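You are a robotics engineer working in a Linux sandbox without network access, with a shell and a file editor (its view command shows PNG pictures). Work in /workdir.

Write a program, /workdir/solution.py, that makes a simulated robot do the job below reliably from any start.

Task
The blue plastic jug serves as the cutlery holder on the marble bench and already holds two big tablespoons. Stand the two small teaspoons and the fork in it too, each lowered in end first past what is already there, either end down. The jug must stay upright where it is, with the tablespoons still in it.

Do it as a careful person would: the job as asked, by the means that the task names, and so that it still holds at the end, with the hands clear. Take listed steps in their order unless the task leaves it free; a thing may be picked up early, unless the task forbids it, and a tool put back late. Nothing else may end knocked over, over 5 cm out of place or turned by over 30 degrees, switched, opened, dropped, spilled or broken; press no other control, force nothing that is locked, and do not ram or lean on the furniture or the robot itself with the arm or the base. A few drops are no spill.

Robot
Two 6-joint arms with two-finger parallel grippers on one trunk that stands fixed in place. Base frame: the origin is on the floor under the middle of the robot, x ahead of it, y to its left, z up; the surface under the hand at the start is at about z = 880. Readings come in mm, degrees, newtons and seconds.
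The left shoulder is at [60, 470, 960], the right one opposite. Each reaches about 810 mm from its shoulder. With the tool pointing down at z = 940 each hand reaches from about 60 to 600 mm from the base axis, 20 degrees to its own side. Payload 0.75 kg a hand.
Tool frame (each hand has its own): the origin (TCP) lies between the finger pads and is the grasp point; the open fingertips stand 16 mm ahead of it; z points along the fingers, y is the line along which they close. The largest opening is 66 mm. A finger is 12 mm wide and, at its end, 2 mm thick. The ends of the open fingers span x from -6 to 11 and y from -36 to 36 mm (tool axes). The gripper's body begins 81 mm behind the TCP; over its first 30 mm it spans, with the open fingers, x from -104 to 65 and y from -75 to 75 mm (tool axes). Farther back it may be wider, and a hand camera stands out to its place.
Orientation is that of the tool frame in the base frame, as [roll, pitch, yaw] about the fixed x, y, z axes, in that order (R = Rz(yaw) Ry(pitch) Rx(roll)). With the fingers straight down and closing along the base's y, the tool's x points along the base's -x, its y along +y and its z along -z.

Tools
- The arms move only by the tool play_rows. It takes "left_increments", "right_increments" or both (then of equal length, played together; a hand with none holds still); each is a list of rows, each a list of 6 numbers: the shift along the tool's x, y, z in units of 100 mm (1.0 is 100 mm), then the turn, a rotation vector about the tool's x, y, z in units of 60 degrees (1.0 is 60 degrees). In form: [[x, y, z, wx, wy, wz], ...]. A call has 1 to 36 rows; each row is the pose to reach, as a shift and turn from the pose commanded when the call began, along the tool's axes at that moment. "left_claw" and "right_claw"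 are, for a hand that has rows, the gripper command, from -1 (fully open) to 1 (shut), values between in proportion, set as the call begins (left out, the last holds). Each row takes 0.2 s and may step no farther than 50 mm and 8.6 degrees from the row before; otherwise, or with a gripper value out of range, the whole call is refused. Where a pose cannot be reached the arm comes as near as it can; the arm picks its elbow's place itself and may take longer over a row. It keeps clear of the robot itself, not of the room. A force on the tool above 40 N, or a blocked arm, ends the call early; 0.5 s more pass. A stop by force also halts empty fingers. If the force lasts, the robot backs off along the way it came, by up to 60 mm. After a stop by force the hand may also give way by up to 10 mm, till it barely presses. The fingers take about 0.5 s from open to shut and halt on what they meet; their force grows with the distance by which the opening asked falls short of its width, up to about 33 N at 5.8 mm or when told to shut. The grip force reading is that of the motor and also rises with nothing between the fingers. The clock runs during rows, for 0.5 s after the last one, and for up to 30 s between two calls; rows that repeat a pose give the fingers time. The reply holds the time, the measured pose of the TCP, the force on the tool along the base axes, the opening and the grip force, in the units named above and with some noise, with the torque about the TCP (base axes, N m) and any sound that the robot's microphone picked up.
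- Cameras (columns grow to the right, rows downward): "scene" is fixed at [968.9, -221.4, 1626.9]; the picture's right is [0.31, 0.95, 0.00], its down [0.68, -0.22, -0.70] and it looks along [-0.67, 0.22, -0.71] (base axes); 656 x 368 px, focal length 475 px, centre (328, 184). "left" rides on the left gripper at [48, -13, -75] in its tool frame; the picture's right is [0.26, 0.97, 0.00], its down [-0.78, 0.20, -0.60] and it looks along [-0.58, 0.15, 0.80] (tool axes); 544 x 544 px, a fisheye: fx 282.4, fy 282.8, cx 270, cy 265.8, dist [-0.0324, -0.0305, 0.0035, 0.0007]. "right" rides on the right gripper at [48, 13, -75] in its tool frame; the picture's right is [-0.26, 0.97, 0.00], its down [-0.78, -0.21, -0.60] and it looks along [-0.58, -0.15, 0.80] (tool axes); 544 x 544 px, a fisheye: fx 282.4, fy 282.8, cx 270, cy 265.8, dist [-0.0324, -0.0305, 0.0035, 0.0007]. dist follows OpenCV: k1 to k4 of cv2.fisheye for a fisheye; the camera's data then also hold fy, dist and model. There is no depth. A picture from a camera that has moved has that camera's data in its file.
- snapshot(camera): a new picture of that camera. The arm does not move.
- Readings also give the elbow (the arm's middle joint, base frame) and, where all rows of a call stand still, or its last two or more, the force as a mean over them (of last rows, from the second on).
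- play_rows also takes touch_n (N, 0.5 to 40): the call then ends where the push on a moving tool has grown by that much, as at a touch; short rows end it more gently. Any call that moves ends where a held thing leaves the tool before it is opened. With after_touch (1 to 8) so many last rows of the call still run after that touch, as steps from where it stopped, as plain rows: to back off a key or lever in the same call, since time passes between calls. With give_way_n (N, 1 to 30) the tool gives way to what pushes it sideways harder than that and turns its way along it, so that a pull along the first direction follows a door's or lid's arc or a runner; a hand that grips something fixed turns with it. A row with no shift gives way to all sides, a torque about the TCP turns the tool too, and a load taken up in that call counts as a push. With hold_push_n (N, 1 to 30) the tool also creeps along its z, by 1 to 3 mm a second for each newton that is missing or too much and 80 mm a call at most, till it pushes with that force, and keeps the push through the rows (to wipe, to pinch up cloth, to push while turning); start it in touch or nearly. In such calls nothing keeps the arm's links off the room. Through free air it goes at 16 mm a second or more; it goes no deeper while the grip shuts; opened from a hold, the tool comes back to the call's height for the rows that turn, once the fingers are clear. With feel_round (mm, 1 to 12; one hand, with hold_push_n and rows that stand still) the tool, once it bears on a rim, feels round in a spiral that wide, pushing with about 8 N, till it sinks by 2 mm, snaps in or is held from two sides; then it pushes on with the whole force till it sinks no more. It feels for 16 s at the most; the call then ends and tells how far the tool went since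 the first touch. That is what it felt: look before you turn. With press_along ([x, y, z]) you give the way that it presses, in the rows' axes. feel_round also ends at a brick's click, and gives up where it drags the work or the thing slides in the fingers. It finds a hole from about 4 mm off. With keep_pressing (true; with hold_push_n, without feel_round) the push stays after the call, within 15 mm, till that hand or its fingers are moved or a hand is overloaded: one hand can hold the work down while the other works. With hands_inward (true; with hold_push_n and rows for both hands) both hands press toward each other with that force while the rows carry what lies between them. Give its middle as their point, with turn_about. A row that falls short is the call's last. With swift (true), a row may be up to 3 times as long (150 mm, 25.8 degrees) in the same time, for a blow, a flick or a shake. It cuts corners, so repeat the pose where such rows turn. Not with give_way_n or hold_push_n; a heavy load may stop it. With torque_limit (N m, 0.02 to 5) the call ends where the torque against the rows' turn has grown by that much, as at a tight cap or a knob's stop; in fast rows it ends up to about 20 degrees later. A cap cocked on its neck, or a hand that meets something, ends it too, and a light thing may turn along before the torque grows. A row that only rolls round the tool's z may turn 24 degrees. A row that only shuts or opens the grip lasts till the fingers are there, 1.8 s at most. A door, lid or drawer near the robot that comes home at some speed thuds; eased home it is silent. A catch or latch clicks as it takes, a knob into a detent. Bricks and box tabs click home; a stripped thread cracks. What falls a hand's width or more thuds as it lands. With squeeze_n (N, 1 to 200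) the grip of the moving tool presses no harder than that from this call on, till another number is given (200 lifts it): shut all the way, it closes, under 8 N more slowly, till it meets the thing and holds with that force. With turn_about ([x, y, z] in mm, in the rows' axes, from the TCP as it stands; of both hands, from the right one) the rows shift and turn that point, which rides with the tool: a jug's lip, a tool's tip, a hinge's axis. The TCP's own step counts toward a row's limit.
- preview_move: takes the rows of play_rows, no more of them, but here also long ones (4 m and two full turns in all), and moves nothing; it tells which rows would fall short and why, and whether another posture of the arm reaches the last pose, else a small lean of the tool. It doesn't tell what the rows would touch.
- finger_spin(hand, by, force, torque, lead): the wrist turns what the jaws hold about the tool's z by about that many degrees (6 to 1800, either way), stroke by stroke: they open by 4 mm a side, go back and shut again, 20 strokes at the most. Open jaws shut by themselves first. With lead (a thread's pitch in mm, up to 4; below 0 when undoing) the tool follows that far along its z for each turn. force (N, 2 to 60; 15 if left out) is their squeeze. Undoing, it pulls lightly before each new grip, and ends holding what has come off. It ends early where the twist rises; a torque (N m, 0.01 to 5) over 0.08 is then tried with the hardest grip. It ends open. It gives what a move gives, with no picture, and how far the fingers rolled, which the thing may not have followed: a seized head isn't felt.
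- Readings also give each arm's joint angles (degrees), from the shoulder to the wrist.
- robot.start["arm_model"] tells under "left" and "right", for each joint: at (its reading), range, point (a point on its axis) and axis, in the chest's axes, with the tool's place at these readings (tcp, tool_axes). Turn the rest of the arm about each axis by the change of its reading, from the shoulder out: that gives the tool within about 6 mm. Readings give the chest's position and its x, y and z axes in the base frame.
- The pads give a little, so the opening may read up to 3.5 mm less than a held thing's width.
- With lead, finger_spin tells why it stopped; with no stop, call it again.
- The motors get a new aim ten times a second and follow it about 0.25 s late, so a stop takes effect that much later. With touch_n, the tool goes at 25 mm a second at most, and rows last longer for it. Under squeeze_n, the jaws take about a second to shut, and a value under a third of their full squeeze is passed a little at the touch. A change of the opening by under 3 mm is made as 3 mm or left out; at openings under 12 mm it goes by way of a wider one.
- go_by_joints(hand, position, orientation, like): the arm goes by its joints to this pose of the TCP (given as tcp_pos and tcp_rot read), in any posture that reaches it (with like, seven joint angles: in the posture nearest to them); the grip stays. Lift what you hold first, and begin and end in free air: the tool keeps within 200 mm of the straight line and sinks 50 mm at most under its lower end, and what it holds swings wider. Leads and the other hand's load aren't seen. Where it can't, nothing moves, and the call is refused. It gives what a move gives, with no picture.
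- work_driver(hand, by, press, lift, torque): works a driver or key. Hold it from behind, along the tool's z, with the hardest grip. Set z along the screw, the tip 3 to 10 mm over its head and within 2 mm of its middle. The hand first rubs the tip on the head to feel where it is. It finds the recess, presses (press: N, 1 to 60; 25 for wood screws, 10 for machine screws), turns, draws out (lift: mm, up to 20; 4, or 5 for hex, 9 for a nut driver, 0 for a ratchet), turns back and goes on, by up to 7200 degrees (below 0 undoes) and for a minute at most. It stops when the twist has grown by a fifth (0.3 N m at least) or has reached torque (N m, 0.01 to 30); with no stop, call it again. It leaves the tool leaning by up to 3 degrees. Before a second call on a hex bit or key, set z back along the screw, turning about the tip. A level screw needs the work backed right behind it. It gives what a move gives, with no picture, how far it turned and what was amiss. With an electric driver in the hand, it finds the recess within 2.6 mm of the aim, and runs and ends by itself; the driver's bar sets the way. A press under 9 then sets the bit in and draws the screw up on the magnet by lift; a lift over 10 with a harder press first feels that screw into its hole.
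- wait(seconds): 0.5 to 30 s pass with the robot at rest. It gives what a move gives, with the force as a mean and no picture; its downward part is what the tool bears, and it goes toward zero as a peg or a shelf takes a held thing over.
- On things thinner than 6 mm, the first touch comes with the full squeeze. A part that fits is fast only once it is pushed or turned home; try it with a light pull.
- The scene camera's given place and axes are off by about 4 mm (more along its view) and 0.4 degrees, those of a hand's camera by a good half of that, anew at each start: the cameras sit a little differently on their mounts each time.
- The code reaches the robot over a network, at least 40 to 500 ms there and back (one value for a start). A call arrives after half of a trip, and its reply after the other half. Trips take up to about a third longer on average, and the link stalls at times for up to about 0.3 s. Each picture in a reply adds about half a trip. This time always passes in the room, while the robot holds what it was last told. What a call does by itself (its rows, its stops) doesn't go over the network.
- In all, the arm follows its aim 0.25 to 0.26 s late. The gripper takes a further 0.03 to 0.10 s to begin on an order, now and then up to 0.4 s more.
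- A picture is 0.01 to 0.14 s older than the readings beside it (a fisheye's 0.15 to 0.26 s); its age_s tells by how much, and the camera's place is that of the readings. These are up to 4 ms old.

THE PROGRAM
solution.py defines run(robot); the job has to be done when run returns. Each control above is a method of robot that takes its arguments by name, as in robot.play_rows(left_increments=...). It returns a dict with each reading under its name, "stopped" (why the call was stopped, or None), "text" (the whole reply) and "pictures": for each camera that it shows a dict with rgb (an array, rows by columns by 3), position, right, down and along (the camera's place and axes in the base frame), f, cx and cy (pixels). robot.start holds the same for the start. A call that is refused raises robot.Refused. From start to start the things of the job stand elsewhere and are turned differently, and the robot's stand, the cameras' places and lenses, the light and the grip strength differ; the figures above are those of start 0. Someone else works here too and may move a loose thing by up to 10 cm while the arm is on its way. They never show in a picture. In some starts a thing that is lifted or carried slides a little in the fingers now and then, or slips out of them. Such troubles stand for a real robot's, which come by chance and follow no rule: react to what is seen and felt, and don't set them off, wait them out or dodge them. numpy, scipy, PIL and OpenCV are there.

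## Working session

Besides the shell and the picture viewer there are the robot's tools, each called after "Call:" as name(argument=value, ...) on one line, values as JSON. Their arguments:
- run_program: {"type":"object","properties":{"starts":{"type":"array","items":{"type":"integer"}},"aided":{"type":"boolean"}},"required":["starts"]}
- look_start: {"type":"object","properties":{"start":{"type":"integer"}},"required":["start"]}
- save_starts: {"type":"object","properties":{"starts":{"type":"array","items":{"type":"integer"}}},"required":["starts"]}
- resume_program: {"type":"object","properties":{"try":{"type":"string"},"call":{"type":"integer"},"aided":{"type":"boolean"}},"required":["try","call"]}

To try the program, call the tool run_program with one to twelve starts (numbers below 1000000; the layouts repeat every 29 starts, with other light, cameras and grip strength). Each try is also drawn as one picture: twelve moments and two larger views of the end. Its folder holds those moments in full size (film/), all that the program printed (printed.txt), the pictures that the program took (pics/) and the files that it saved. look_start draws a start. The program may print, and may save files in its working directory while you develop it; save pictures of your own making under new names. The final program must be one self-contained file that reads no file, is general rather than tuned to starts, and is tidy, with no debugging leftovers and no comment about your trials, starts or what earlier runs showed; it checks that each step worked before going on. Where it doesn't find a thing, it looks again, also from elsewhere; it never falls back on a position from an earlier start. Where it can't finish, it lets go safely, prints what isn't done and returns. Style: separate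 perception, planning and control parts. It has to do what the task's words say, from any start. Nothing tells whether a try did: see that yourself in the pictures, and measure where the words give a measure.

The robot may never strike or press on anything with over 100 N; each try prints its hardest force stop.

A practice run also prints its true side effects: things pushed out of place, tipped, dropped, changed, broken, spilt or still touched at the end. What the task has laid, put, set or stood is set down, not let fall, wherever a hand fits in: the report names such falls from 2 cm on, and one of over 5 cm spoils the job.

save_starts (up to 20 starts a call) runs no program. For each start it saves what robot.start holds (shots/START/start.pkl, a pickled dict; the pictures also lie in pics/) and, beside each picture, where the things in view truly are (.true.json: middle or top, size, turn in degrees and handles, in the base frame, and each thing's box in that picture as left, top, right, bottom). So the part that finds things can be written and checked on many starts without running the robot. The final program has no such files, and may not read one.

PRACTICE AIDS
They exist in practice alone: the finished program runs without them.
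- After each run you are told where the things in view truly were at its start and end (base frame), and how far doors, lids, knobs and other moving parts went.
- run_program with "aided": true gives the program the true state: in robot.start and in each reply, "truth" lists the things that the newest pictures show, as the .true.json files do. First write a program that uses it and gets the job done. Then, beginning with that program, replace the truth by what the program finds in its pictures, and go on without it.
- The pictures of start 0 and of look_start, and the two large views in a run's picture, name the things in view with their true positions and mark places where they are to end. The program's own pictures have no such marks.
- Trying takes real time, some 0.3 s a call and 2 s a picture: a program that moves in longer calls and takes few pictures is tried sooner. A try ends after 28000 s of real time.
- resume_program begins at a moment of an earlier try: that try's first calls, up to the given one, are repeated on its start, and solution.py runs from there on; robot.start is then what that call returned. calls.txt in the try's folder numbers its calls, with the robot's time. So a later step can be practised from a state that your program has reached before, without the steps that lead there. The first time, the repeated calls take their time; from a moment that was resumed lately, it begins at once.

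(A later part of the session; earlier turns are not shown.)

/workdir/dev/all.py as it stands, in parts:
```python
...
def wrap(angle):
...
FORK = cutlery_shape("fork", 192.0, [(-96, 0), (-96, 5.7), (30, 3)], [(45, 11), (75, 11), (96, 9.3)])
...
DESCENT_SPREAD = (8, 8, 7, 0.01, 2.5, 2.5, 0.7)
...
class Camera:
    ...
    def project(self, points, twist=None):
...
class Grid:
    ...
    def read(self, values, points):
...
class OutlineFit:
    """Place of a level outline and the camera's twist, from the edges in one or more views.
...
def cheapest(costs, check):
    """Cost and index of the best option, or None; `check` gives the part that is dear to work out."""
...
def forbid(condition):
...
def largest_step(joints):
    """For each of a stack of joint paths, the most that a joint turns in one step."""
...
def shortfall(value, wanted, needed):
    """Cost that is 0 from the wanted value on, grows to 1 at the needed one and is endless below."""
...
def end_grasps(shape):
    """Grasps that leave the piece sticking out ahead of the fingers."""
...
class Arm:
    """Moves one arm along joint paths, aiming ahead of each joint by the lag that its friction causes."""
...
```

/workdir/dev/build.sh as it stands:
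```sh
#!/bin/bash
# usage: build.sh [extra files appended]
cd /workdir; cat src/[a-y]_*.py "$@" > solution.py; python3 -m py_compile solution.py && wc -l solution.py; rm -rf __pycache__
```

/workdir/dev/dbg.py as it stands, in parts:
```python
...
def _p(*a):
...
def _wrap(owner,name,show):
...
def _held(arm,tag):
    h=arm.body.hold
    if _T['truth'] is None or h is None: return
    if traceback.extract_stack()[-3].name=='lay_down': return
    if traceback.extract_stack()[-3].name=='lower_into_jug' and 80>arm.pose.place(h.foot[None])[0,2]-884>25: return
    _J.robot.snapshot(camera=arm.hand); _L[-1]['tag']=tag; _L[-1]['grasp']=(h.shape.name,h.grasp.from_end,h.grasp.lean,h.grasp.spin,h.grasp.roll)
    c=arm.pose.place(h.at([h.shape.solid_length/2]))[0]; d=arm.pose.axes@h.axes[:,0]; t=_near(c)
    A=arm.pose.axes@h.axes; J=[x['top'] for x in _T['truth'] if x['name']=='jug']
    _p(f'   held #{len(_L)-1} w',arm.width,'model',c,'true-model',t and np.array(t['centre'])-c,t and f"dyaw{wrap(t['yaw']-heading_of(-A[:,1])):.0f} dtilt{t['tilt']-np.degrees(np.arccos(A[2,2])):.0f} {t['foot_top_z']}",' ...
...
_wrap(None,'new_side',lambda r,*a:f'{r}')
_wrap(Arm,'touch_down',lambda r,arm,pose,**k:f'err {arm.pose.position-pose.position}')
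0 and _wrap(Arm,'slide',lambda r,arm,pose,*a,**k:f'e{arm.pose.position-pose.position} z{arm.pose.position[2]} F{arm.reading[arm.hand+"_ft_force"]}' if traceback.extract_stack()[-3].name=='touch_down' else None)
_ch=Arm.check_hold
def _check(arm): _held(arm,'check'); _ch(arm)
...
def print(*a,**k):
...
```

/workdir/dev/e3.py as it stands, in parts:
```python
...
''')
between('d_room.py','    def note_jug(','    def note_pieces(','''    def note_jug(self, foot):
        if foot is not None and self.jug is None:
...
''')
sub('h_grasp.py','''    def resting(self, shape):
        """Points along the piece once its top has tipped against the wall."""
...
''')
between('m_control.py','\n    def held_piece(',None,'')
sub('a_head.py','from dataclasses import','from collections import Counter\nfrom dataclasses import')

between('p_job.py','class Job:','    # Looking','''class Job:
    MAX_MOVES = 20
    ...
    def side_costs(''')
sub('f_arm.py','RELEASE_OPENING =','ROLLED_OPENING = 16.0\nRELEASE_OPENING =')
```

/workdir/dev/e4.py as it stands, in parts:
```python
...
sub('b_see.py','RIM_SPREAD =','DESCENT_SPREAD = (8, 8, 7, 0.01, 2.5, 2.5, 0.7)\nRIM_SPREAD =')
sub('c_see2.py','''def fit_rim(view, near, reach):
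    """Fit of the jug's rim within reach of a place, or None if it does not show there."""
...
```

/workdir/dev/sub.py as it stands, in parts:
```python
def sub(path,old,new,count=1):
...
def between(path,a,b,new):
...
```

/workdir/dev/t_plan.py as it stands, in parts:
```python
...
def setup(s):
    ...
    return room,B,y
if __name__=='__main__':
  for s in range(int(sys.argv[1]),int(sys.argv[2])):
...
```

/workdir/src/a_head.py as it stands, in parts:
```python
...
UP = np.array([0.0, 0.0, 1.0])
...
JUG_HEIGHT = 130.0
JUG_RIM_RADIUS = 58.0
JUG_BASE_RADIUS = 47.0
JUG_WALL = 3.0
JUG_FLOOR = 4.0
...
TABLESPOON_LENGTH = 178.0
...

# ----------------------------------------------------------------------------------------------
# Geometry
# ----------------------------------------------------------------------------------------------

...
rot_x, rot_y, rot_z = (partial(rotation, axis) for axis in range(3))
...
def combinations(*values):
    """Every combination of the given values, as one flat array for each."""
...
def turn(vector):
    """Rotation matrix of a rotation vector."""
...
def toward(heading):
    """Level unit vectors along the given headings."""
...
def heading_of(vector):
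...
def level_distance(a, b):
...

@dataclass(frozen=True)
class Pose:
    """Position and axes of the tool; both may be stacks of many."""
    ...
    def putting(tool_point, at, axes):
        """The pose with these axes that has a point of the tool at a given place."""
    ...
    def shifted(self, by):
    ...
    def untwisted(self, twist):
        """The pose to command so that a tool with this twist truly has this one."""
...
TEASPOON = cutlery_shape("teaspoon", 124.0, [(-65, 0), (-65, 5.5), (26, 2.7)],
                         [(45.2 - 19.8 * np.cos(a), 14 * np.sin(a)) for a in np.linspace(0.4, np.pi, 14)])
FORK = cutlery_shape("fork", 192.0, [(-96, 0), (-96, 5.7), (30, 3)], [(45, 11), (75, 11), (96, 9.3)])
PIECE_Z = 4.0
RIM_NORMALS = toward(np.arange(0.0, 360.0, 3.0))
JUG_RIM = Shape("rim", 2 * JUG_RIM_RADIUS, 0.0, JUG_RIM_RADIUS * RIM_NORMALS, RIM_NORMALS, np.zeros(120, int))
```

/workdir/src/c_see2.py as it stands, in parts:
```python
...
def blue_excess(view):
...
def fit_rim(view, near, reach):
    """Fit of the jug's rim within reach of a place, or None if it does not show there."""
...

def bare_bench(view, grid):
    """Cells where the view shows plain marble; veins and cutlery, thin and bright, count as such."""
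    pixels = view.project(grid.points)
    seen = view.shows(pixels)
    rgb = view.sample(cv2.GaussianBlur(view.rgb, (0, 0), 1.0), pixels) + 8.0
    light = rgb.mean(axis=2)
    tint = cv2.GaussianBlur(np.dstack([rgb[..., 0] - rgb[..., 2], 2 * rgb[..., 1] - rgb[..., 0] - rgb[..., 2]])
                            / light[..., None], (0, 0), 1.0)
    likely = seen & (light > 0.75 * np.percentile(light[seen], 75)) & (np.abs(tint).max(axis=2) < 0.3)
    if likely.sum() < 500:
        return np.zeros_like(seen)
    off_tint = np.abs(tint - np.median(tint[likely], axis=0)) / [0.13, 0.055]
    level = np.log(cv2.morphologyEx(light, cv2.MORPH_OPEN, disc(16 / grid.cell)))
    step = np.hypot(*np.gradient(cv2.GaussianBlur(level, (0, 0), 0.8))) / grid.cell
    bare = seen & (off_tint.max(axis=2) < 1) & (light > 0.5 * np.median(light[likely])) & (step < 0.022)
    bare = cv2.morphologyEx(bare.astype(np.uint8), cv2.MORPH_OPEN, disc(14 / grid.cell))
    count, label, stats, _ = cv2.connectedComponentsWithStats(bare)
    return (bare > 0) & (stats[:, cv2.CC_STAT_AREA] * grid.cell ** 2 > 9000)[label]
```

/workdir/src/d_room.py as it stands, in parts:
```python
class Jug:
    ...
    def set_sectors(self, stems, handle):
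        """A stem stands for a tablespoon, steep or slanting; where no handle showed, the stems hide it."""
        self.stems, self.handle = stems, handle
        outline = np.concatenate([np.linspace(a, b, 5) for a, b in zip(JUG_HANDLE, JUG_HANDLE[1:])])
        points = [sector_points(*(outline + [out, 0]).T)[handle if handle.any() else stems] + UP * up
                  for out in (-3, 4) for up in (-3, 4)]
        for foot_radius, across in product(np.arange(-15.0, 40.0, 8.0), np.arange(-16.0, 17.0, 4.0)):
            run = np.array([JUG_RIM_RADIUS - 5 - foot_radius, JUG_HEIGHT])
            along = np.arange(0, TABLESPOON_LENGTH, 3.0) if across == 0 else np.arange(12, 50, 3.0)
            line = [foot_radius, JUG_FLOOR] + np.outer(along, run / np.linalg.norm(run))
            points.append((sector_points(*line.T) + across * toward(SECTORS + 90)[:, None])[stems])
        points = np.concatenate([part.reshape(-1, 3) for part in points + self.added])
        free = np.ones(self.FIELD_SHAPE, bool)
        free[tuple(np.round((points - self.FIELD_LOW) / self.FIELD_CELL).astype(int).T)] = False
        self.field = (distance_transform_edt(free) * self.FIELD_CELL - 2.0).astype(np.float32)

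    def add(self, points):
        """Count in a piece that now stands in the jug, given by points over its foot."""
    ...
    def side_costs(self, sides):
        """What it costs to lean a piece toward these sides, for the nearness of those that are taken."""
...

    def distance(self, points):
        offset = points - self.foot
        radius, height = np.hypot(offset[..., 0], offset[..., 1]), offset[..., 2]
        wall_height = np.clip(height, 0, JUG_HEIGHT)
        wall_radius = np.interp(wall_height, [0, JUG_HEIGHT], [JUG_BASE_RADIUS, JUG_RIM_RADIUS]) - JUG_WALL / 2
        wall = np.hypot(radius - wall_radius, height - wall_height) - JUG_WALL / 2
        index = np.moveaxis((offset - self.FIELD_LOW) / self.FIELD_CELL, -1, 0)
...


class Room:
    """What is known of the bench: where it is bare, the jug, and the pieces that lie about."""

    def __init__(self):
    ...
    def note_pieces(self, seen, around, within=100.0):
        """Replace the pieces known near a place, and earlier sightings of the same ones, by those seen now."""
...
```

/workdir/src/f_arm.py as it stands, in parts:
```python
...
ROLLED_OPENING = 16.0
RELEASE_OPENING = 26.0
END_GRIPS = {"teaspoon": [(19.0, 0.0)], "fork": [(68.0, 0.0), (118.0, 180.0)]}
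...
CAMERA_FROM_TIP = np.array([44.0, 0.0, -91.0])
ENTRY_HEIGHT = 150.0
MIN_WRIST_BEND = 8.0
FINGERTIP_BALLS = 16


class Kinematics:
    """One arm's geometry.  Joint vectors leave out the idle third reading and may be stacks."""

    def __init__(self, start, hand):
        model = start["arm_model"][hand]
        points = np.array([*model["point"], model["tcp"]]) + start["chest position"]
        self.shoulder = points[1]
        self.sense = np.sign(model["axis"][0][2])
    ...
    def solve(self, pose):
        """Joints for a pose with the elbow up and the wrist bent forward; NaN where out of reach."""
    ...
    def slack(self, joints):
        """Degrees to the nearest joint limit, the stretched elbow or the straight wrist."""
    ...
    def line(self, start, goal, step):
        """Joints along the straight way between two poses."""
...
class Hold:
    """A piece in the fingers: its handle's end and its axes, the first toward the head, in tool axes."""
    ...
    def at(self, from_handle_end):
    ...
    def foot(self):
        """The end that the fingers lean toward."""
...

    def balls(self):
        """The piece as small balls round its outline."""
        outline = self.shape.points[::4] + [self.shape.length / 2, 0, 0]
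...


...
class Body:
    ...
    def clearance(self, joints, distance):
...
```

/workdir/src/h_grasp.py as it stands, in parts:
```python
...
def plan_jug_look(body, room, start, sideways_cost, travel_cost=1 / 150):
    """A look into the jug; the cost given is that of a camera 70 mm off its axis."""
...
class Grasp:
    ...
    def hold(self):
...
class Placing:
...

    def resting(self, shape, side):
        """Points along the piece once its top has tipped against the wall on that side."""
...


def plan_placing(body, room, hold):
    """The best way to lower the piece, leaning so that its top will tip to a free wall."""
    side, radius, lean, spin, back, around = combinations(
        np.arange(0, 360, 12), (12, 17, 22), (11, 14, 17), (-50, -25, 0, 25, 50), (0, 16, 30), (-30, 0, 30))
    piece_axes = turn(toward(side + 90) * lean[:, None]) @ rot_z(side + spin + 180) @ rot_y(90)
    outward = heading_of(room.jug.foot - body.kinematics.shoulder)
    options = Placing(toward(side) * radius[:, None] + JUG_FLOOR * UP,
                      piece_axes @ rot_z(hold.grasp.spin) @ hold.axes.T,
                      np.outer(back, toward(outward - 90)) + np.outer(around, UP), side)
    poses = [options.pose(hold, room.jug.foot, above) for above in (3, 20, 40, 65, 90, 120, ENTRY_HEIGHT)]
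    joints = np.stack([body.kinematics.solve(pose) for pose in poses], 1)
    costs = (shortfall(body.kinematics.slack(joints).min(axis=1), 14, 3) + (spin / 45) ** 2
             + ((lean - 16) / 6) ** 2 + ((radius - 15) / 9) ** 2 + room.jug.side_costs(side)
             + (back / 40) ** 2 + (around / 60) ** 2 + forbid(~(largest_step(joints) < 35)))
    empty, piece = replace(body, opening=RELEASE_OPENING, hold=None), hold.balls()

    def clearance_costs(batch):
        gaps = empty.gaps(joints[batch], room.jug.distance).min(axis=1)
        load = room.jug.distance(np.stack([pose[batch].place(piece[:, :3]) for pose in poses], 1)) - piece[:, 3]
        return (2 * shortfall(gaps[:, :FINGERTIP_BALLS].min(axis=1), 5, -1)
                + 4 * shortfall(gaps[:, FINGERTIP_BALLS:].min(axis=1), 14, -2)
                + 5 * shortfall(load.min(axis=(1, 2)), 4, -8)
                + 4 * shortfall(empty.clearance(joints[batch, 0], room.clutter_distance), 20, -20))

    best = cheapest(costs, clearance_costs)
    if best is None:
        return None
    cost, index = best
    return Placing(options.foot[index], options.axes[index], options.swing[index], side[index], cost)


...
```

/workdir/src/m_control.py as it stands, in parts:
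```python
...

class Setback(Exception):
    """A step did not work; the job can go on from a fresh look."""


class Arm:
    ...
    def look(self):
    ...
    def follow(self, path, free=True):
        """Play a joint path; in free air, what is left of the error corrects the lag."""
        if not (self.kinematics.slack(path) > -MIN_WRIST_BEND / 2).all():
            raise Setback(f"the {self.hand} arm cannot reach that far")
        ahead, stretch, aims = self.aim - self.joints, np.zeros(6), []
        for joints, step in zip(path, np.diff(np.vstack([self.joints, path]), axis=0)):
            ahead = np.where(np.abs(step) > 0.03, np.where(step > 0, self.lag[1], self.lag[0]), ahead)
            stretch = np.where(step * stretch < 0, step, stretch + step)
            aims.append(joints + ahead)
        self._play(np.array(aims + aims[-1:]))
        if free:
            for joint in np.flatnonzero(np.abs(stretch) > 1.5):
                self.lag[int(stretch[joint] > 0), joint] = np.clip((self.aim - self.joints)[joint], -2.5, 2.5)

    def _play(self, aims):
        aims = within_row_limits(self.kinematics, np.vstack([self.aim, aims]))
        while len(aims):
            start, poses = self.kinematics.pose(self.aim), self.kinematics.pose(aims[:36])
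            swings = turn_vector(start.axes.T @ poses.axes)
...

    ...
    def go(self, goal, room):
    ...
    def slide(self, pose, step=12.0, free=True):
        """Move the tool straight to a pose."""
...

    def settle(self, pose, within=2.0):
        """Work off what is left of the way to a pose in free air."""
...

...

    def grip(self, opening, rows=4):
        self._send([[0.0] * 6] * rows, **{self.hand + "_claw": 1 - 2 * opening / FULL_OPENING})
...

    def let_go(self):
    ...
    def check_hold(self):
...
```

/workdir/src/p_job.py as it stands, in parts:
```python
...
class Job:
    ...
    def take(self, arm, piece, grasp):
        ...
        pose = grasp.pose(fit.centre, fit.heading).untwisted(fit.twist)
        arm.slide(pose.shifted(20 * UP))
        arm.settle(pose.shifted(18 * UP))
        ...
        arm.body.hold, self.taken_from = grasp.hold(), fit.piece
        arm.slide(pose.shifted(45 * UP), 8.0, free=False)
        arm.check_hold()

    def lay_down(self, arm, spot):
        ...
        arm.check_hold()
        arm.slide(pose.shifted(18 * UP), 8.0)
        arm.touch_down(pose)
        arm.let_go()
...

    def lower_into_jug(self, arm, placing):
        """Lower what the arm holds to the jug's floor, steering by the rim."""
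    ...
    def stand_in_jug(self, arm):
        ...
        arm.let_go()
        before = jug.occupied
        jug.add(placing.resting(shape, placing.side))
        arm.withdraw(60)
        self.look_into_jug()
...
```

```bash
cd /workdir/dev; cat > e5.py <<'EOF'
from sub import *
# ---- control
sub('m_control.py','''        ahead, stretch, aims = self.aim - self.joints, np.zeros(6), []
        for joints, step in zip(path, np.diff(np.vstack([self.joints, path]), axis=0)):
            ahead = np.where(np.abs(step) > 0.03, np.where(step > 0, self.lag[1], self.lag[0]), ahead)
            stretch = np.where(step * stretch < 0, step, stretch + step)
            aims.append(joints + ahead)
        self._play(np.array(aims + aims[-1:]))
        if free:
            for joint in np.flatnonzero(np.abs(stretch) > 1.5):
                self.lag[int(stretch[joint] > 0), joint] = np.clip((self.aim - self.joints)[joint], -2.5, 2.5)
''','''        start, stretch, aims = self.joints, np.zeros(6), []
        ahead = self.aim - start
        for joints, step in zip(path, np.diff(np.vstack([start, path]), axis=0)):
            stretch = np.where(step * stretch < 0, step, stretch + step)
            ahead = np.where(np.abs(stretch) > JOINT_GRAIN, np.where(stretch > 0, self.lag[1], self.lag[0]), ahead)
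            aims.append(joints + ahead)
        self._play(np.array(aims + aims[-1:]))
        fell_short = (path[-1] - self.joints) * stretch > 0
        went_one_way = np.isclose(stretch, path[-1] - start) & (np.abs(self.joints - start) > JOINT_GRAIN)
        telling = (np.abs(stretch) > 1.5) | (np.abs(stretch) > JOINT_GRAIN) & (fell_short | went_one_way)
        for joint in np.flatnonzero(telling & free):
            self.lag[int(stretch[joint] > 0), joint] = np.clip((self.aim - self.joints)[joint], -2.5, 2.5)
''')
sub('m_control.py','class Setback(Exception):','''JOINT_GRAIN = 0.12


class Setback(Exception):''')
sub('m_control.py','''# ----------------------------------------------------------------------------------------------

JOINT_GRAIN''','''# ----------------------------------------------------------------------------------------------

JOINT_GRAIN''')
between('m_control.py','    def settle(self','    def grip(self','''    def come_down(self, pose):
        """Bring the tool to just above a pose, with every joint already sliding the way that leads down."""
        for height in (32.0, 22.0, 14.0):
            self.slide(pose.shifted(height * UP), 8.0)

    def touch_down(self, pose, give=12.0):
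        """Lower the tool step by step until it falls behind its aim, then take most of the push off.

        The higher over the pose that happens, the more it has to fall behind to count as a touch.
        """
        def height():
            return self.pose.position[2] - pose.position[2]

        def aim_at(goal):
            self._play(np.array([self.kinematics.solve(pose.shifted(goal * UP)) + lead] * 2))

        lead = self.aim - self.kinematics.solve(pose.shifted(height() * UP))
        least_lag, moving = 0.0, False
        for goal in np.arange(height() - 2.0, -give, -2.0):
            before = height()
            aim_at(goal)
            least_lag = min(least_lag + 0.15, height() - goal)
            held_back = height() - goal - least_lag
            if held_back > (np.interp(height(), [5, 15], [2.5, 6.0]) if moving else 6.0):
                aim_at(goal + held_back - 1.0)
                return
            moving |= before - height() > 1.2

    def withdraw(self):
        """Draw the open fingers back along themselves, then up as far as the arm reaches."""
        back, up = way_out(self.pose)
        path = np.r_[self.kinematics.line(self.pose, back, 7.0), self.kinematics.line(back, up, 10.0)]
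        self.follow(path[:max(1, np.argmin(np.r_[self.kinematics.slack(path) > -2, False]))], free=False)

''')
sub('m_control.py','''        if not (self.kinematics.slack(path) > -MIN_WRIST_BEND / 2).all():
            raise Setback(f"the {self.hand} arm cannot reach that far")
''','')
sub('m_control.py','''    def _play(self, aims):
''','''    def _play(self, aims):
        if not (self.kinematics.slack(aims) > -MIN_WRIST_BEND + 1).all():
            raise Setback(f"the {self.hand} arm cannot reach that far")
''')
# ---- jug
between('d_room.py','    def distance(self, points):\n        offset','class Room:','''    def wall_distance(self, points):
        radius, height = level_distance(points, self.foot), points[..., 2] - self.foot[2]
        wall_height = np.clip(height, 0, JUG_HEIGHT)
        wall_radius = np.interp(wall_height, [0, JUG_HEIGHT], [JUG_BASE_RADIUS, JUG_RIM_RADIUS]) - JUG_WALL / 2
        return np.hypot(radius - wall_radius, height - wall_height) - JUG_WALL / 2

    def cutlery_distance(self, points):
        """Distance to what stands in the jug, and to its handle."""
        index = np.moveaxis((points - self.foot - self.FIELD_LOW) / self.FIELD_CELL, -1, 0)
        return map_coordinates(self.field, index, order=1, cval=1000.0)

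    def distance(self, points):
        return np.minimum(self.wall_distance(points), self.cutlery_distance(points))


''')
sub('d_room.py','''            along = np.arange(0, TABLESPOON_LENGTH, 3.0) if across == 0 else np.arange(12, 50, 3.0)
''','''            along = np.arange(0, TABLESPOON_LENGTH, 3.0)
            along = along[(across == 0) | (np.hypot((along - 30) / 30, across / 19) < 1)]
''')
sub('d_room.py','np.arange(-15.0, 40.0, 8.0), np.arange(-16.0, 17.0, 4.0)','np.arange(-12.0, 30.0, 6.0), np.arange(-18.0, 19.0, 3.0)')
# ---- planning
sub('f_arm.py','RELEASE_OPENING = 26.0','RELEASE_OPENING = 22.0')
sub('f_arm.py','''    def balls(self):
        """The piece as small''','''    def pivoted(self, pitch, yaw=0.0):
        """The hold once the piece has turned about the pinch."""
        pinch, swing = self.at(self.grasp.from_end), rot_y(pitch) @ rot_x(yaw)
        return Hold(self.grasp, pinch + swing @ (self.end - pinch), swing @ self.axes)

    def place(self, pose, piece_points):
        return pose.place(self.end + piece_points @ self.axes.T)

    def balls(self):
        """The piece as small''')
between('h_grasp.py','@dataclass\nclass Placing:','    def resting(','''def way_out(pose):
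    """The two poses by which open fingers leave a piece that stands in the jug."""
    back = pose.shifted(-25 * pose.axes[..., 2])
    return back, back.shifted(50 * UP)


@dataclass
class Placing:
    """How a held piece goes into the jug; the fields may be stacks.

    Its foot comes straight down on a place over the jug's foot.  The tool ends with the given axes;
    higher up it is swung from them, which spares the arm some reach.
    """
    foot: np.ndarray
    axes: np.ndarray
    swing: np.ndarray
    side: float
    cost: float = 0.0

    def pose(self, hold, jug_foot, above):
        above = np.asarray(above, float)[..., None]
        swing = np.interp(above, [50, ENTRY_HEIGHT], [0, 1]) * self.swing
        return Pose.putting(hold.foot, jug_foot + self.foot + above * UP, turn(swing) @ self.axes)

    def joints(self, body, rim, above, twist=np.zeros(3)):
        """Joints for these heights, making up for as much of the tool's twist as the arm can."""
        pose = self.pose(body.hold, rim - JUG_HEIGHT * UP, above)
        ways = [body.kinematics.solve(pose.untwisted(share * twist)) for share in (1.0, 0.5, 0.0)]
        return max(ways, key=lambda joints: min(body.kinematics.slack(joints).min(), 0.0))

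''')
between('h_grasp.py','def plan_placing(','    best = cheapest(costs, clearance_costs)\n    if best is None','''def plan_placing(body, room, hold):
    """The best way to lower the piece, leaning so that its top will tip to a free wall."""
    jug, kinematics = room.jug, body.kinematics
    side, stance, spin, back, around = combinations(
        np.arange(0, 360, 10), range(len(STANCES[hold.shape.name])), (-50, -25, 0, 25, 50), (0, 16, 30), (-30, 0, 30))
    radius, lean, stance_cost = np.array(STANCES[hold.shape.name])[stance.astype(int)].T
    piece_axes = turn(toward(side + 90) * lean[:, None]) @ rot_z(side + spin + 180) @ rot_y(90)
    outward = heading_of(jug.foot - kinematics.shoulder)
    options = Placing(toward(side) * radius[:, None] + JUG_FLOOR * UP,
                      piece_axes @ rot_z(hold.grasp.spin) @ hold.axes.T,
                      np.outer(back, toward(outward - 90)) + np.outer(around, UP), side)
    poses = [options.pose(hold, jug.foot, above) for above in (2, 15, 30, 50, 75, 110, ENTRY_HEIGHT)]
    joints = np.stack([kinematics.solve(pose) for pose in poses], 1)
    costs = (shortfall(kinematics.slack(joints).min(axis=1), 14, 3) + (spin / 45) ** 2 + stance_cost
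             + jug.side_costs(side) + (back / 40) ** 2 + (around / 60) ** 2 + forbid(~(largest_step(joints) < 35))
             + 1.0 * (kinematics.slack(kinematics.solve(way_out(poses[0])[1])) < 0))
    empty, piece = replace(body, opening=RELEASE_OPENING, hold=None), hold.balls()

    def clearance_costs(batch):
        hand, radii = empty.balls(joints[batch])
        load = np.stack([pose[batch].place(piece[:, :3]) for pose in poses], 1)
        total = 4 * shortfall(empty.clearance(joints[batch, 0], room.clutter_distance), 20, -20)
        for distance, margins in ((jug.wall_distance, WALL_MARGINS), (jug.cutlery_distance, CUTLERY_MARGINS)):
            gaps = (distance(hand) - radii).min(axis=1)
            parts = gaps[:, :FINGERTIP_BALLS], gaps[:, FINGERTIP_BALLS:], distance(load).min(axis=1) - piece[:, 3]
            for part, (weight, wanted, needed) in zip(parts, margins):
                total += weight * shortfall(part.min(axis=1), wanted, needed)
        return total

''')
sub('f_arm.py','FINGERTIP_BALLS = 16\n','''FINGERTIP_BALLS = 16

# How a piece may stand when it is let go: its foot's distance from the jug's axis, its lean, a cost.
STANCES = {"teaspoon": [(12, 15, 0.3), (16, 13, 0.0), (16, 10.5, 0.8), (20, 11.5, 0.4), (20, 9, 1.5), (24, 9, 1.8)],
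           "fork": [(12, 13, 0.2), (17, 10, 0.0), (22, 8, 0.2), (27, 6, 0.8), (22, 5, 1.0), (31, 4, 1.8)]}

# Weight, wanted gap and needed gap for the fingertips, the rest of the hand and the piece.
WALL_MARGINS = ((4, 8, 1), (4, 14, 2), (4, 8, 1))
CUTLERY_MARGINS = ((2, 5, -3), (4, 14, -2), (8, 7, -7))
''')
# ---- perception of the held teaspoon
sub('a_head.py','PIECE_Z = 4.0\n','''TEASPOON_BOWL = np.concatenate([toward(np.arange(0, 360, 18)) * [19.5 * size, 14 * size, 0] + [105, 0, 6 * size ** 2 - 3.5]
                                for size in (1.0, 0.75, 0.4)])
PIECE_Z = 4.0
''')
sub('c_see2.py','def bare_bench(','''def pale_contrast(view, points):
    """How much paler the outline round some points is than the blue about it."""
    outline = cv2.convexHull(np.round(8 * view.project(points)).astype(np.int32))
    zones = np.zeros_like(view.usable)
    cv2.polylines(zones, [outline], True, 1, 6, shift=3)
    cv2.fillConvexPoly(zones, outline, 2, shift=3)
    around, inside = (view.rgb[..., 0][zones * view.usable == zone] for zone in (1, 2))
    if min(len(around), len(inside)) < 25:
        return 0.0
    return (inside.mean() - around.mean()) * min(1.0, np.sqrt(len(inside) / 90))


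def find_pivot(view, pose, hold):
    """By how much a teaspoon held over the jug has turned about the pinch; 0 if its bowl does not show."""
    contrast, pitch = max((pale_contrast(view, hold.pivoted(pitch, yaw).place(pose, TEASPOON_BOWL)), pitch)
                          for pitch, yaw in product(range(-10, 21), range(-5, 6)))
    return pitch if contrast > 15 else 0.0


def bare_bench(''')
# ---- job
between('p_job.py','        arm.slide(pose.shifted(20 * UP))','        arm.slide(pose.shifted(45 * UP), 8.0, free=False)','''        arm.come_down(pose)
        arm.touch_down(pose)
        if grasp.roll:
            arm.grip(ROLLED_OPENING)
            arm.touch_down(pose)
        self.room.note_pieces([], piece.centre, within=1.0)
        arm.body.hold, self.taken_from = grasp.hold(), fit.piece
        arm.grip(0.0, rows=6)
''')
sub('p_job.py','''        arm.slide(pose.shifted(18 * UP), 8.0)
''','''        arm.come_down(pose)
''')
between('p_job.py','    def lower_into_jug(','        before = jug.occupied','''    def choose_placing(self, arm):
        placing = plan_placing(arm.body, self.room, arm.body.hold)
        if placing is None:
            raise Setback(f"there is no way into the jug for the {arm.body.hold.shape.name}")
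        return placing

    def carry_to_jug(self, arm):
        """Hang what the arm holds over the jug; returns its way in and the rim as this hand sees it."""
        body, placing = arm.body, self.choose_placing(arm)
        entry = placing.joints(body, self.room.jug.rim, ENTRY_HEIGHT)
        for sideways_cost, travel_cost in ((0.1, 1 / 15), (1.0, 1 / 100)):
            if look := plan_jug_look(body, self.room, entry, sideways_cost, travel_cost):
                arm.go(look[1], self.room)
                if rim := fit_rim(arm.look(), self.room.jug.rim, 30):
                    break
        else:
            raise Setback("the jug is not where it was")
        arm.go(placing.joints(body, rim.centre, ENTRY_HEIGHT), self.room)
        arm.check_hold()
        if body.hold.shape is TEASPOON and abs(pivot := find_pivot(arm.look(), arm.pose, body.hold)) > 1:
            body.hold = body.hold.pivoted(pivot)
            placing = self.choose_placing(arm)
            arm.go(placing.joints(body, rim.centre, ENTRY_HEIGHT), self.room)
        return placing, rim.piece

    def lower_into_jug(self, arm, placing, rim):
        """Lower what the arm holds to the jug's floor, steering by the rim."""
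        fit = OutlineFit(rim, DESCENT_SPREAD)
        for start, stop in zip(DESCENT_STOPS, DESCENT_STOPS[1:]):
            view = arm.look()
            fit.add(view, blue_excess(view), (24.0, 12.0, 6.0, 3.0, 2.0))
            heights = np.r_[np.linspace(start, stop, int((start - stop) / 8) + 2)[1:], 0.0]
            way = placing.joints(arm.body, fit.centre, heights, fit.twist)
            arm.follow(way[:-1])
            arm.check_hold()
        arm.touch_down(arm.kinematics.pose(way[-1]), give=14.0)
        arm.check_hold()

    def stand_in_jug(self, arm):
        """Stand what the arm holds in the jug, and see that it leans on the wall there."""
        jug, shape = self.room.jug, arm.body.hold.shape
        placing, rim = self.carry_to_jug(arm)
        self.lower_into_jug(arm, placing, rim)
        arm.let_go()
''')
sub('p_job.py','arm.withdraw(60)','arm.withdraw()')
sub('f_arm.py','ENTRY_HEIGHT = 150.0\n','ENTRY_HEIGHT = 150.0\nDESCENT_STOPS = (ENTRY_HEIGHT, 110.0, 75.0, 45.0, 26.0)\n')
EOF
python3 e5.py && time python3 t_plan.py 0 15
```

```text
 0 e287 | t l43 c7.3/7.3  s  88 r16 w16 l13 g8 | t l48 c12.3/12.3  s  98 r24 w16 l9 g1 | f R(r8.9) l48 c5.4/5.4 U s 138 r27 w16 l6 g5 4s
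 1 e356 | t l48 c6.7/6.5  s 107 r24 w16 l9 g2 | t l37 c12.3/11.6  s  77 r16 w16 l13 g7 | f l48 c2.3/2.3  s 177 r27 w16 l6 g5 3s
 2 e269 | t R(l9.1) l48 c5.9/5.9  s-130 r20 w16 l11 g-1 | t R(l10.5) l48 c6.5/6.5  s 150 r24 w16 l9 g-4 | f r37 c4.1/4.0 U s -70 r27 w16 l6 g9 7s
 3 e293 | t R(l10.0) l48 c5.7/5.7  s-124 r20 w0 l11 g-1 | t l48 c7.4/7.4  s -74 r24 w0 l9 g5 | f l48 c3.6/3.6  s-174 r17 w0 l10 g5 8s
 4 e242 | t l48 c6.6/6.0  s 152 r20 w16 l11 g-0 | t R(l12.4) l48 c7.1/7.1  s 102 r24 w0 l9 g4 | f r48 c3.6/3.6  s-148 r17 w16 l10 g2 8s
 5 e248 | t l48 c5.0/5.0  s-125 r20 w16 l11 g0 | t l48 c6.6/6.6  s 105 r24 w16 l9 g3 | f r48 c4.2/4.2 U s 155 r27 w16 l6 g5 6s
 6 e290 | t l48 c6.6/6.2  s-131 r24 w16 l9 g-2 | t l37 c8.4/8.3  s -61 r16 w0 l13 g7 | f r43 c3.9/3.9  s 119 r31 w16 l4 g6 6s
 7 e350 | t R(l10.0) l48 c6.7/6.7  s 107 r24 w16 l9 g1 | t R(l10.5) l43 c7.2/7.2  s -63 r16 w16 l13 g8 | f r48 c5.2/3.6 U s 177 r27 w16 l6 g5 8s
 8 e296 | t R(l10.4) l48 c6.1/6.1  s-131 r20 w16 l11 g-0 | t l48 c7.1/7.1  s -71 r24 w16 l9 g6 | f r43 c8.7/8.7 U s  79 r31 w16 l4 g4 9s
 9 e350 | t l48 c8.3/6.2  s 157 r24 w0 l9 g-2 | t R(l10.6) l48 c6.3/6.3  s-133 r24 w16 l9 g-2 | f l37 c7.6/2.9  s  97 r31 w0 l4 g10 7s
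10 e269 | t l48 c5.3/5.3  s 154 r20 w16 l11 g1 | t R(l10.8) l48 c7.1/7.1  s  94 r16 w16 l13 g7 | f r43 c4.3/4.2  s-146 r27 w16 l6 g4 6s
11 e296 | t R(l10.2) l48 c6.2/6.2  s 148 r20 w16 l11 g-2 | t R(l10.8) l43 c7.4/7.4  s  88 r16 w0 l13 g8 | f R(r9.6) l48 c5.3/5.0 U s-172 r17 w16 l10 g7 10s
12 e341 | t l48 c6.9/6.8  s  98 r24 w16 l9 g5 | t l48 c6.9/6.9  s -72 r24 w16 l9 g5 | f r43 c5.3/5.3  s 158 r22 w16 l5 g6 5s
13 e293 | t l48 c7.2/6.4  s 145 r20 w16 l11 g-2 | t l48 c7.4/7.4  s  95 r16 w0 l13 g7 | f R(r8.6) l48 c5.1/5.0  s-175 r17 w16 l10 g7 7s
14 e257 | t r48 c6.5/6.4  s-121 r20 w16 l11 g-2 | t R(l12.4) l37 c9.3/9.2  s  99 r24 w16 l9 g4 | f r43 c3.3/3.3 U s -71 r31 w16 l4 g10 5s
real	1m43.665s
user	1m42.160s
sys	0m1.410s
```

```bash
cd /workdir/dev; cat > t_parts.py <<'EOF'
from t_plan import *
def parts(body,room,h,pl):
    jug=room.jug; poses=pl.pose(h,jug.foot,np.array([2,15,30,50,75,110,150.])); q=body.kinematics.solve(poses)
    hand,r=replace(body,opening=RELEASE_OPENING,hold=None).balls(q); pc=h.balls(); load=poses.place(pc[:,:3]); o=''
    for d in(jug.wall_distance,jug.cutlery_distance):
        g=(d(hand)-r).min(0); k=g[16:].argmin()+16
        o+=f' [{g[:16].min():.0f} {g[16:].min():.0f}(z{poses[0].axes[:,2]@(hand[0,k]-poses.position[0]):.0f}) {(d(load).min(0)-3).min():.0f}]'
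    A=pl.axes@h.axes@rot_z(h.grasp.spin); 
    return o+f' slack{body.kinematics.slack(q).min():.0f} spin{wrap(heading_of(A[:,1])-pl.side-270):.0f}'
if __name__=='__main__':
  for s in map(int,sys.argv[1:]):
    room,B,y=setup(s)
    for sh in(TEASPOON,TEASPOON,FORK):
        P=[(pl.cost,k,g,pl) for k in B for g in end_grasps(sh) if (pl:=plan_placing(B[k],room,g.hold()))]
        c,k,g,pl=min(P,key=lambda p:p[0]); h=g.hold()
        print(s,sh.name[0],k[0],g.lean,g.spin,f'c{c:.1f} s{wrap(pl.side-y):4.0f} r{np.hypot(*pl.foot[:2]):.0f} l{np.degrees(np.arccos(abs((pl.axes@h.axes)[2,0]))):.0f}',parts(B[k],room,h,pl))
        room.jug.add(pl.resting(sh,pl.side))
EOF
python3 t_parts.py 0 1 2 3 5 9
```

```text
0 t l 43.0 0.0 c7.3 s  88 r16 l13  [8 12(z-49) 8] [11 10(z-49) -5] slack21 spin0
0 t l 48.0 0.0 c12.3 s  98 r24 l9  [7 14(z-49) 8] [3 7(z-95) -3] slack7 spin0
0 f l 48.0 180.0 c5.4 s 138 r27 l6  [5 10(z-26) 12] [17 16(z-95) 2] slack13 spin-25
1 t l 48.0 0.0 c6.5 s 107 r24 l9  [7 14(z-49) 8] [17 3(z-95) -1] slack9 spin0
1 t l 48.0 0.0 c10.2 s 137 r20 l11  [7 14(z-16) 7] [5 -1(z-95) -2] slack6 spin0
1 f l 43.0 0.0 c4.4 s-173 r17 l10  [6 12(z-26) 12] [23 10(z-72) -1] slack12 spin-25
2 t l 48.0 0.0 c5.9 s-130 r20 l11  [7 14(z-16) 7] [37 -1(z-96) 1] slack15 spin0
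2 t l 48.0 0.0 c6.5 s 150 r24 l9  [7 14(z-49) 8] [23 -2(z-95) 4] slack15 spin0
2 f l 43.0 0.0 c3.0 s -80 r27 l6  [9 21(z-49) 12] [20 9(z-49) 2] slack18 spin0
3 t l 48.0 0.0 c5.7 s-124 r20 l11  [7 14(z-16) 7] [36 1(z-95) -0] slack25 spin0
3 t l 48.0 0.0 c7.4 s -74 r24 l9  [7 14(z-49) 8] [15 6(z-95) -3] slack20 spin0
3 f l 48.0 0.0 c3.6 s-174 r17 l10  [6 14(z-16) 12] [24 7(z-96) 1] slack10 spin25
5 t l 48.0 0.0 c5.0 s-125 r20 l11  [7 14(z-16) 7] [35 2(z-95) 0] slack26 spin0
5 t l 48.0 0.0 c6.6 s 105 r24 l9  [7 14(z-49) 8] [16 4(z-95) -1] slack14 spin0
5 f l 43.0 180.0 c2.8 s -75 r27 l6  [9 16(z-49) 12] [18 10(z-49) 2] slack43 spin0
9 t l 48.0 0.0 c6.2 s 157 r24 l9  [7 14(z-49) 8] [36 -2(z-96) 4] slack16 spin0
9 t l 48.0 0.0 c6.3 s-133 r24 l9  [7 14(z-49) 8] [22 -2(z-96) 4] slack25 spin0
9 f l 48.0 0.0 c2.6 s 107 r27 l6  [9 26(z-49) 12] [20 9(z-62) 3] slack29 spin0
```

```bash
cd /workdir/dev; python3 - <<'EOF'
s=open('dbg.py').read()
a=s.index("_wrap(Arm,'touch_down'"); b=s.index("_ch=Arm.check_hold")
s=s[:a]+'''_td=Arm.touch_down; _pl=Arm._play; _S=[]
def _play(arm,aims):
    _pl(arm,aims); _S.append((arm.pose.position.copy(),arm.reading[arm.hand+'_ft_force'][2]))
Arm._play=_play
def _touch(arm,pose,**k):
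    _S[:]=[(arm.pose.position.copy(),arm.reading[arm.hand+'_ft_force'][2])]
    try: _td(arm,pose,**k)
    finally:
        z=np.array([p[2] for p,_ in _S])-pose.position[2]
        _p('touch_down err',arm.pose.position-pose.position,f'from {_S[0][0]-pose.position}')
        _p('  steps',' '.join(f'{a:.1f}' for a in -np.diff(z)),'| F',' '.join(f'{f:.0f}' for _,f in _S))
Arm.touch_down=_touch
_wrap(None,'find_pivot',lambda r,*a:f'#{len(_L)-1} {r}')
_oa=OutlineFit.add
def _add(s,view,im,*a):
    r=_oa(s,view,im,*a)
    if traceback.extract_stack()[-2].name=='lower_into_jug': _p(f'  rim #{len(_L)-1}',s.centre,s.twist,f'{np.nansum(r):.0f}/{np.isfinite(r).sum()}')
    return r
OutlineFit.add=_add
'''+s[b:]
s=s.replace("if traceback.extract_stack()[-3].name=='lower_into_jug' and 80>arm.pose.place(h.foot[None])[0,2]-884>25: return","if traceback.extract_stack()[-3].name=='lower_into_jug' and arm.pose.place(h.foot[None])[0,2]-884>16: return")
open('dbg.py','w').write(s)
EOF
cat > tr.sh <<'EOF'
#!/bin/bash
# compact trace: tr.sh run [extra exclusion pattern]
cut -c1-190 /workdir/runs/$1/trace.txt | grep -v "find_pieces\|set_sectors\|track_piece\|mid #\|PRINT A\|new_side${2:+\|$2}" | sed 's/array(//g; s/, *\[[^[]*$//; s/  */ /g; s/\[ /[/g'
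EOF
chmod +x tr.sh; cd ..; dev/build.sh dev/dbg.py
```

```text
1686 solution.py
```

Call:
run_program(starts=[0,2,5,9], aided=true)

```text
start 0: the program ran to its end; ended at 562 s after 283 calls; force stops 0; side effects: none; picture: runs/017_start0/film.png
truly, at the start (base frame, mm): teaspoon middle [385.0, 223.0, 883.0], turned -17.0 degrees; teaspoon middle [501.0, 239.0, 883.0], turned -164.0 degrees; fork middle [479.0, -293.0, 884.0], turned -13.0 degrees; measuring jug middle [530.0, 74.0, 945.0], turned -88.0 degrees; tablespoon middle [533.0, 58.0, 971.0], turned -98.0 degrees; tablespoon middle [542.0, 72.0, 964.0], turned -167.0 degrees; tea glass middle [680.0, 0.0, 924.0], turned 90.0 degrees; coffee cup middle [680.0, 180.0, 906.0], turned 90.0 degrees; arak glass middle [680.0, 80.0, 921.0], turned 90.0 degrees; dough ball middle [670.0, 325.0, 909.0], turned 90.0 degrees
truly, at the end (base frame, mm): fork middle [551.0, 136.0, 979.0], turned -60.0 degrees; pomegranate half middle [623.0, -515.0, 916.0], turned 90.0 degrees; lemon half middle [623.0, -420.0, 911.0], turned 90.0 degrees; dough cloth middle [419.0, 792.0, 883.0], its own corners [[328.0, 871.0, 881.0], [328.0, 864.0, 883.0], [333.0, 864.0, 884.0], [339.0, 868.0, 886.0]], 27% lying open; orange half middle [623.0, -325.0, 915.0], turned 90.0 degrees
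truly, parts that move: dough press ram slides from 0 (shut) to 86 (open) mm: -0 at the start, -0 to -0 on the way, -0 at the end
A teaspoon stands in the jug.
Setback: the teaspoon does not show in the jug.
Setback: the fork is not in the fingers.
A fork stands in the jug.
Not seen to stand in the jug: 1 teaspoon.

start 2: the program ran to its end; ended at 383 s after 234 calls; force stops 0; side effects: none; picture: runs/017_start2/film.png
truly, at the start (base frame, mm): teaspoon middle [336.0, 291.0, 883.0], turned -121.0 degrees; teaspoon middle [520.0, 314.0, 883.0], turned -155.0 degrees; fork middle [352.0, -281.0, 884.0], turned 141.0 degrees; tablespoon middle [452.0, 110.0, 971.0], turned 91.0 degrees; tablespoon middle [445.0, 95.0, 964.0], turned 22.0 degrees; measuring jug middle [458.0, 94.0, 945.0], turned 100.0 degrees; coffee cup middle [577.0, 180.0, 906.0], turned 90.0 degrees; arak glass middle [577.0, 80.0, 921.0], turned 90.0 degrees; tea glass middle [577.0, 0.0, 924.0], turned 90.0 degrees; clay dish middle [597.0, -138.0, 899.0], turned 90.0 degrees; dough ball middle [670.0, 325.0, 909.0], turned 90.0 degrees
truly, at the end (base frame, mm): teaspoon middle [488.0, 49.0, 944.0], turned 72.0 degrees; jug top [460.0, 71.0, 884.0], turned 103.0 degrees; teaspoon middle [470.0, 40.0, 944.0], turned 22.0 degrees; fork middle [486.0, 105.0, 979.0], turned -54.0 degrees; pomegranate half middle [623.0, -515.0, 916.0], turned 90.0 degrees; lemon half middle [623.0, -420.0, 911.0], turned 90.0 degrees; orange half middle [623.0, -325.0, 915.0], turned 90.0 degrees
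truly, parts that move: left bowl cupboard door turns from 0 (shut) to 100 (open) degrees: 0 at the start, 0 to 0 on the way, 0 at the end
A teaspoon stands in the jug.
A teaspoon stands in the jug.
A fork stands in the jug.
All three are in the jug.

start 5: the program ran to its end; ended at 304 s after 195 calls; force stops 0; side effects: none; picture: runs/017_start5/film.png
truly, at the start (base frame, mm): teaspoon middle [337.0, 351.0, 883.0], turned -167.0 degrees; jug top [302.0, 122.0, 884.0], turned -35.0 degrees; teaspoon middle [464.0, 421.0, 883.0], turned -75.0 degrees; fork middle [402.0, -221.0, 884.0], turned -177.0 degrees; tablespoon middle [337.0, 101.0, 971.0], turned -45.0 degrees; measuring jug middle [322.0, 108.0, 945.0], turned -35.0 degrees; tablespoon middle [331.0, 116.0, 964.0], turned -114.0 degrees; dough ball middle [620.0, 325.0, 909.0], turned 90.0 degrees; dough ball middle [620.0, 400.0, 909.0], turned 90.0 degrees; coffee cup middle [590.0, 232.0, 906.0], turned 90.0 degrees; dough board middle [620.0, 400.0, 886.0], turned -90.0 degrees; dough ball middle [620.0, 475.0, 909.0], turned 90.0 degrees; tea glass middle [590.0, 52.0, 924.0], turned 90.0 degrees; arak glass middle [590.0, 132.0, 921.0], turned 90.0 degrees; clay dish middle [610.0, -86.0, 899.0], turned 90.0 degrees; garlic clove middle [551.0, 647.0, 886.0], turned 154.0 degrees
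truly, at the end (base frame, mm): teaspoon middle [268.0, 109.0, 945.0], turned -71.0 degrees; teaspoon middle [280.0, 149.0, 945.0], turned -141.0 degrees; fork middle [326.0, 163.0, 980.0], turned 151.0 degrees; pomegranate half middle [573.0, -515.0, 916.0], turned 90.0 degrees; lemon half middle [573.0, -420.0, 911.0], turned 90.0 degrees; orange half middle [573.0, -325.0, 915.0], turned 90.0 degrees; dough ball middle [620.0, 475.0, 909.0], turned 90.0 degrees; garlic clove middle [551.0, 647.0, 886.0], turned 154.0 degrees; measuring jug middle [322.0, 108.0, 945.0], turned -35.0 degrees; dough ball middle [620.0, 400.0, 909.0], turned 90.0 degrees; dough cloth middle [369.0, 792.0, 883.0], its own corners [[278.0, 871.0, 881.0], [278.0, 864.0, 883.0], [283.0, 864.0, 884.0], [289.0, 868.0, 886.0]], 27% lying open; dough board middle [620.0, 400.0, 886.0], turned -90.0 degrees; dough ball middle [620.0, 325.0, 909.0], turned 90.0 degrees; fruit board middle [620.0, -420.0, 888.0], turned -90.0 degrees; garlic clove middle [552.0, 698.0, 886.0], turned 122.0 degrees
truly, parts that move: dough press ram slides from 0 (shut) to 86 (open) mm: -0 at the start, -0 to -0 on the way, -0 at the end
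A teaspoon stands in the jug.
A teaspoon stands in the jug.
A fork stands in the jug.
All three are in the jug.

start 9: the program ran to its end; ended at 440 s after 258 calls; force stops 0; side effects: none; picture: runs/017_start9/film.png
truly, at the start (base frame, mm): teaspoon middle [397.0, 311.0, 883.0], turned -46.0 degrees; jug top [468.0, 154.0, 884.0], turned -177.0 degrees; teaspoon middle [481.0, 402.0, 883.0], turned 83.0 degrees; fork middle [522.0, -82.0, 884.0], turned -135.0 degrees; tablespoon middle [427.0, 149.0, 971.0], turned 173.0 degrees; measuring jug middle [443.0, 153.0, 945.0], turned -177.0 degrees; tablespoon middle [441.0, 141.0, 964.0], turned 104.0 degrees; pomegranate half middle [673.0, -465.0, 916.0], turned 90.0 degrees; lemon half middle [673.0, -370.0, 911.0], turned 90.0 degrees; orange half middle [673.0, -275.0, 915.0], turned 90.0 degrees; fruit board middle [720.0, -370.0, 888.0], turned -90.0 degrees; pomegranate half middle [767.0, -465.0, 916.0], turned 90.0 degrees; lemon half middle [767.0, -370.0, 911.0], turned 90.0 degrees; drinking glass middle [790.0, -584.0, 933.0], turned 90.0 degrees; soup bowl middle [720.0, -720.0, 911.0], turned 90.0 degrees; orange half middle [767.0, -275.0, 915.0], turned 90.0 degrees
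truly, at the end (base frame, mm): teaspoon middle [485.0, 187.0, 945.0], turned 146.0 degrees; jug top [468.0, 154.0, 884.0], turned -178.0 degrees; teaspoon middle [499.0, 142.0, 945.0], turned 66.0 degrees; fork middle [479.0, 109.0, 979.0], turned 18.0 degrees; tablespoon middle [427.0, 149.0, 970.0], turned 157.0 degrees; measuring jug middle [443.0, 153.0, 945.0], turned -178.0 degrees; tablespoon middle [441.0, 140.0, 965.0], turned 82.0 degrees
A teaspoon stands in the jug.
A teaspoon stands in the jug.
A fork stands in the jug.
All three are in the jug.
```

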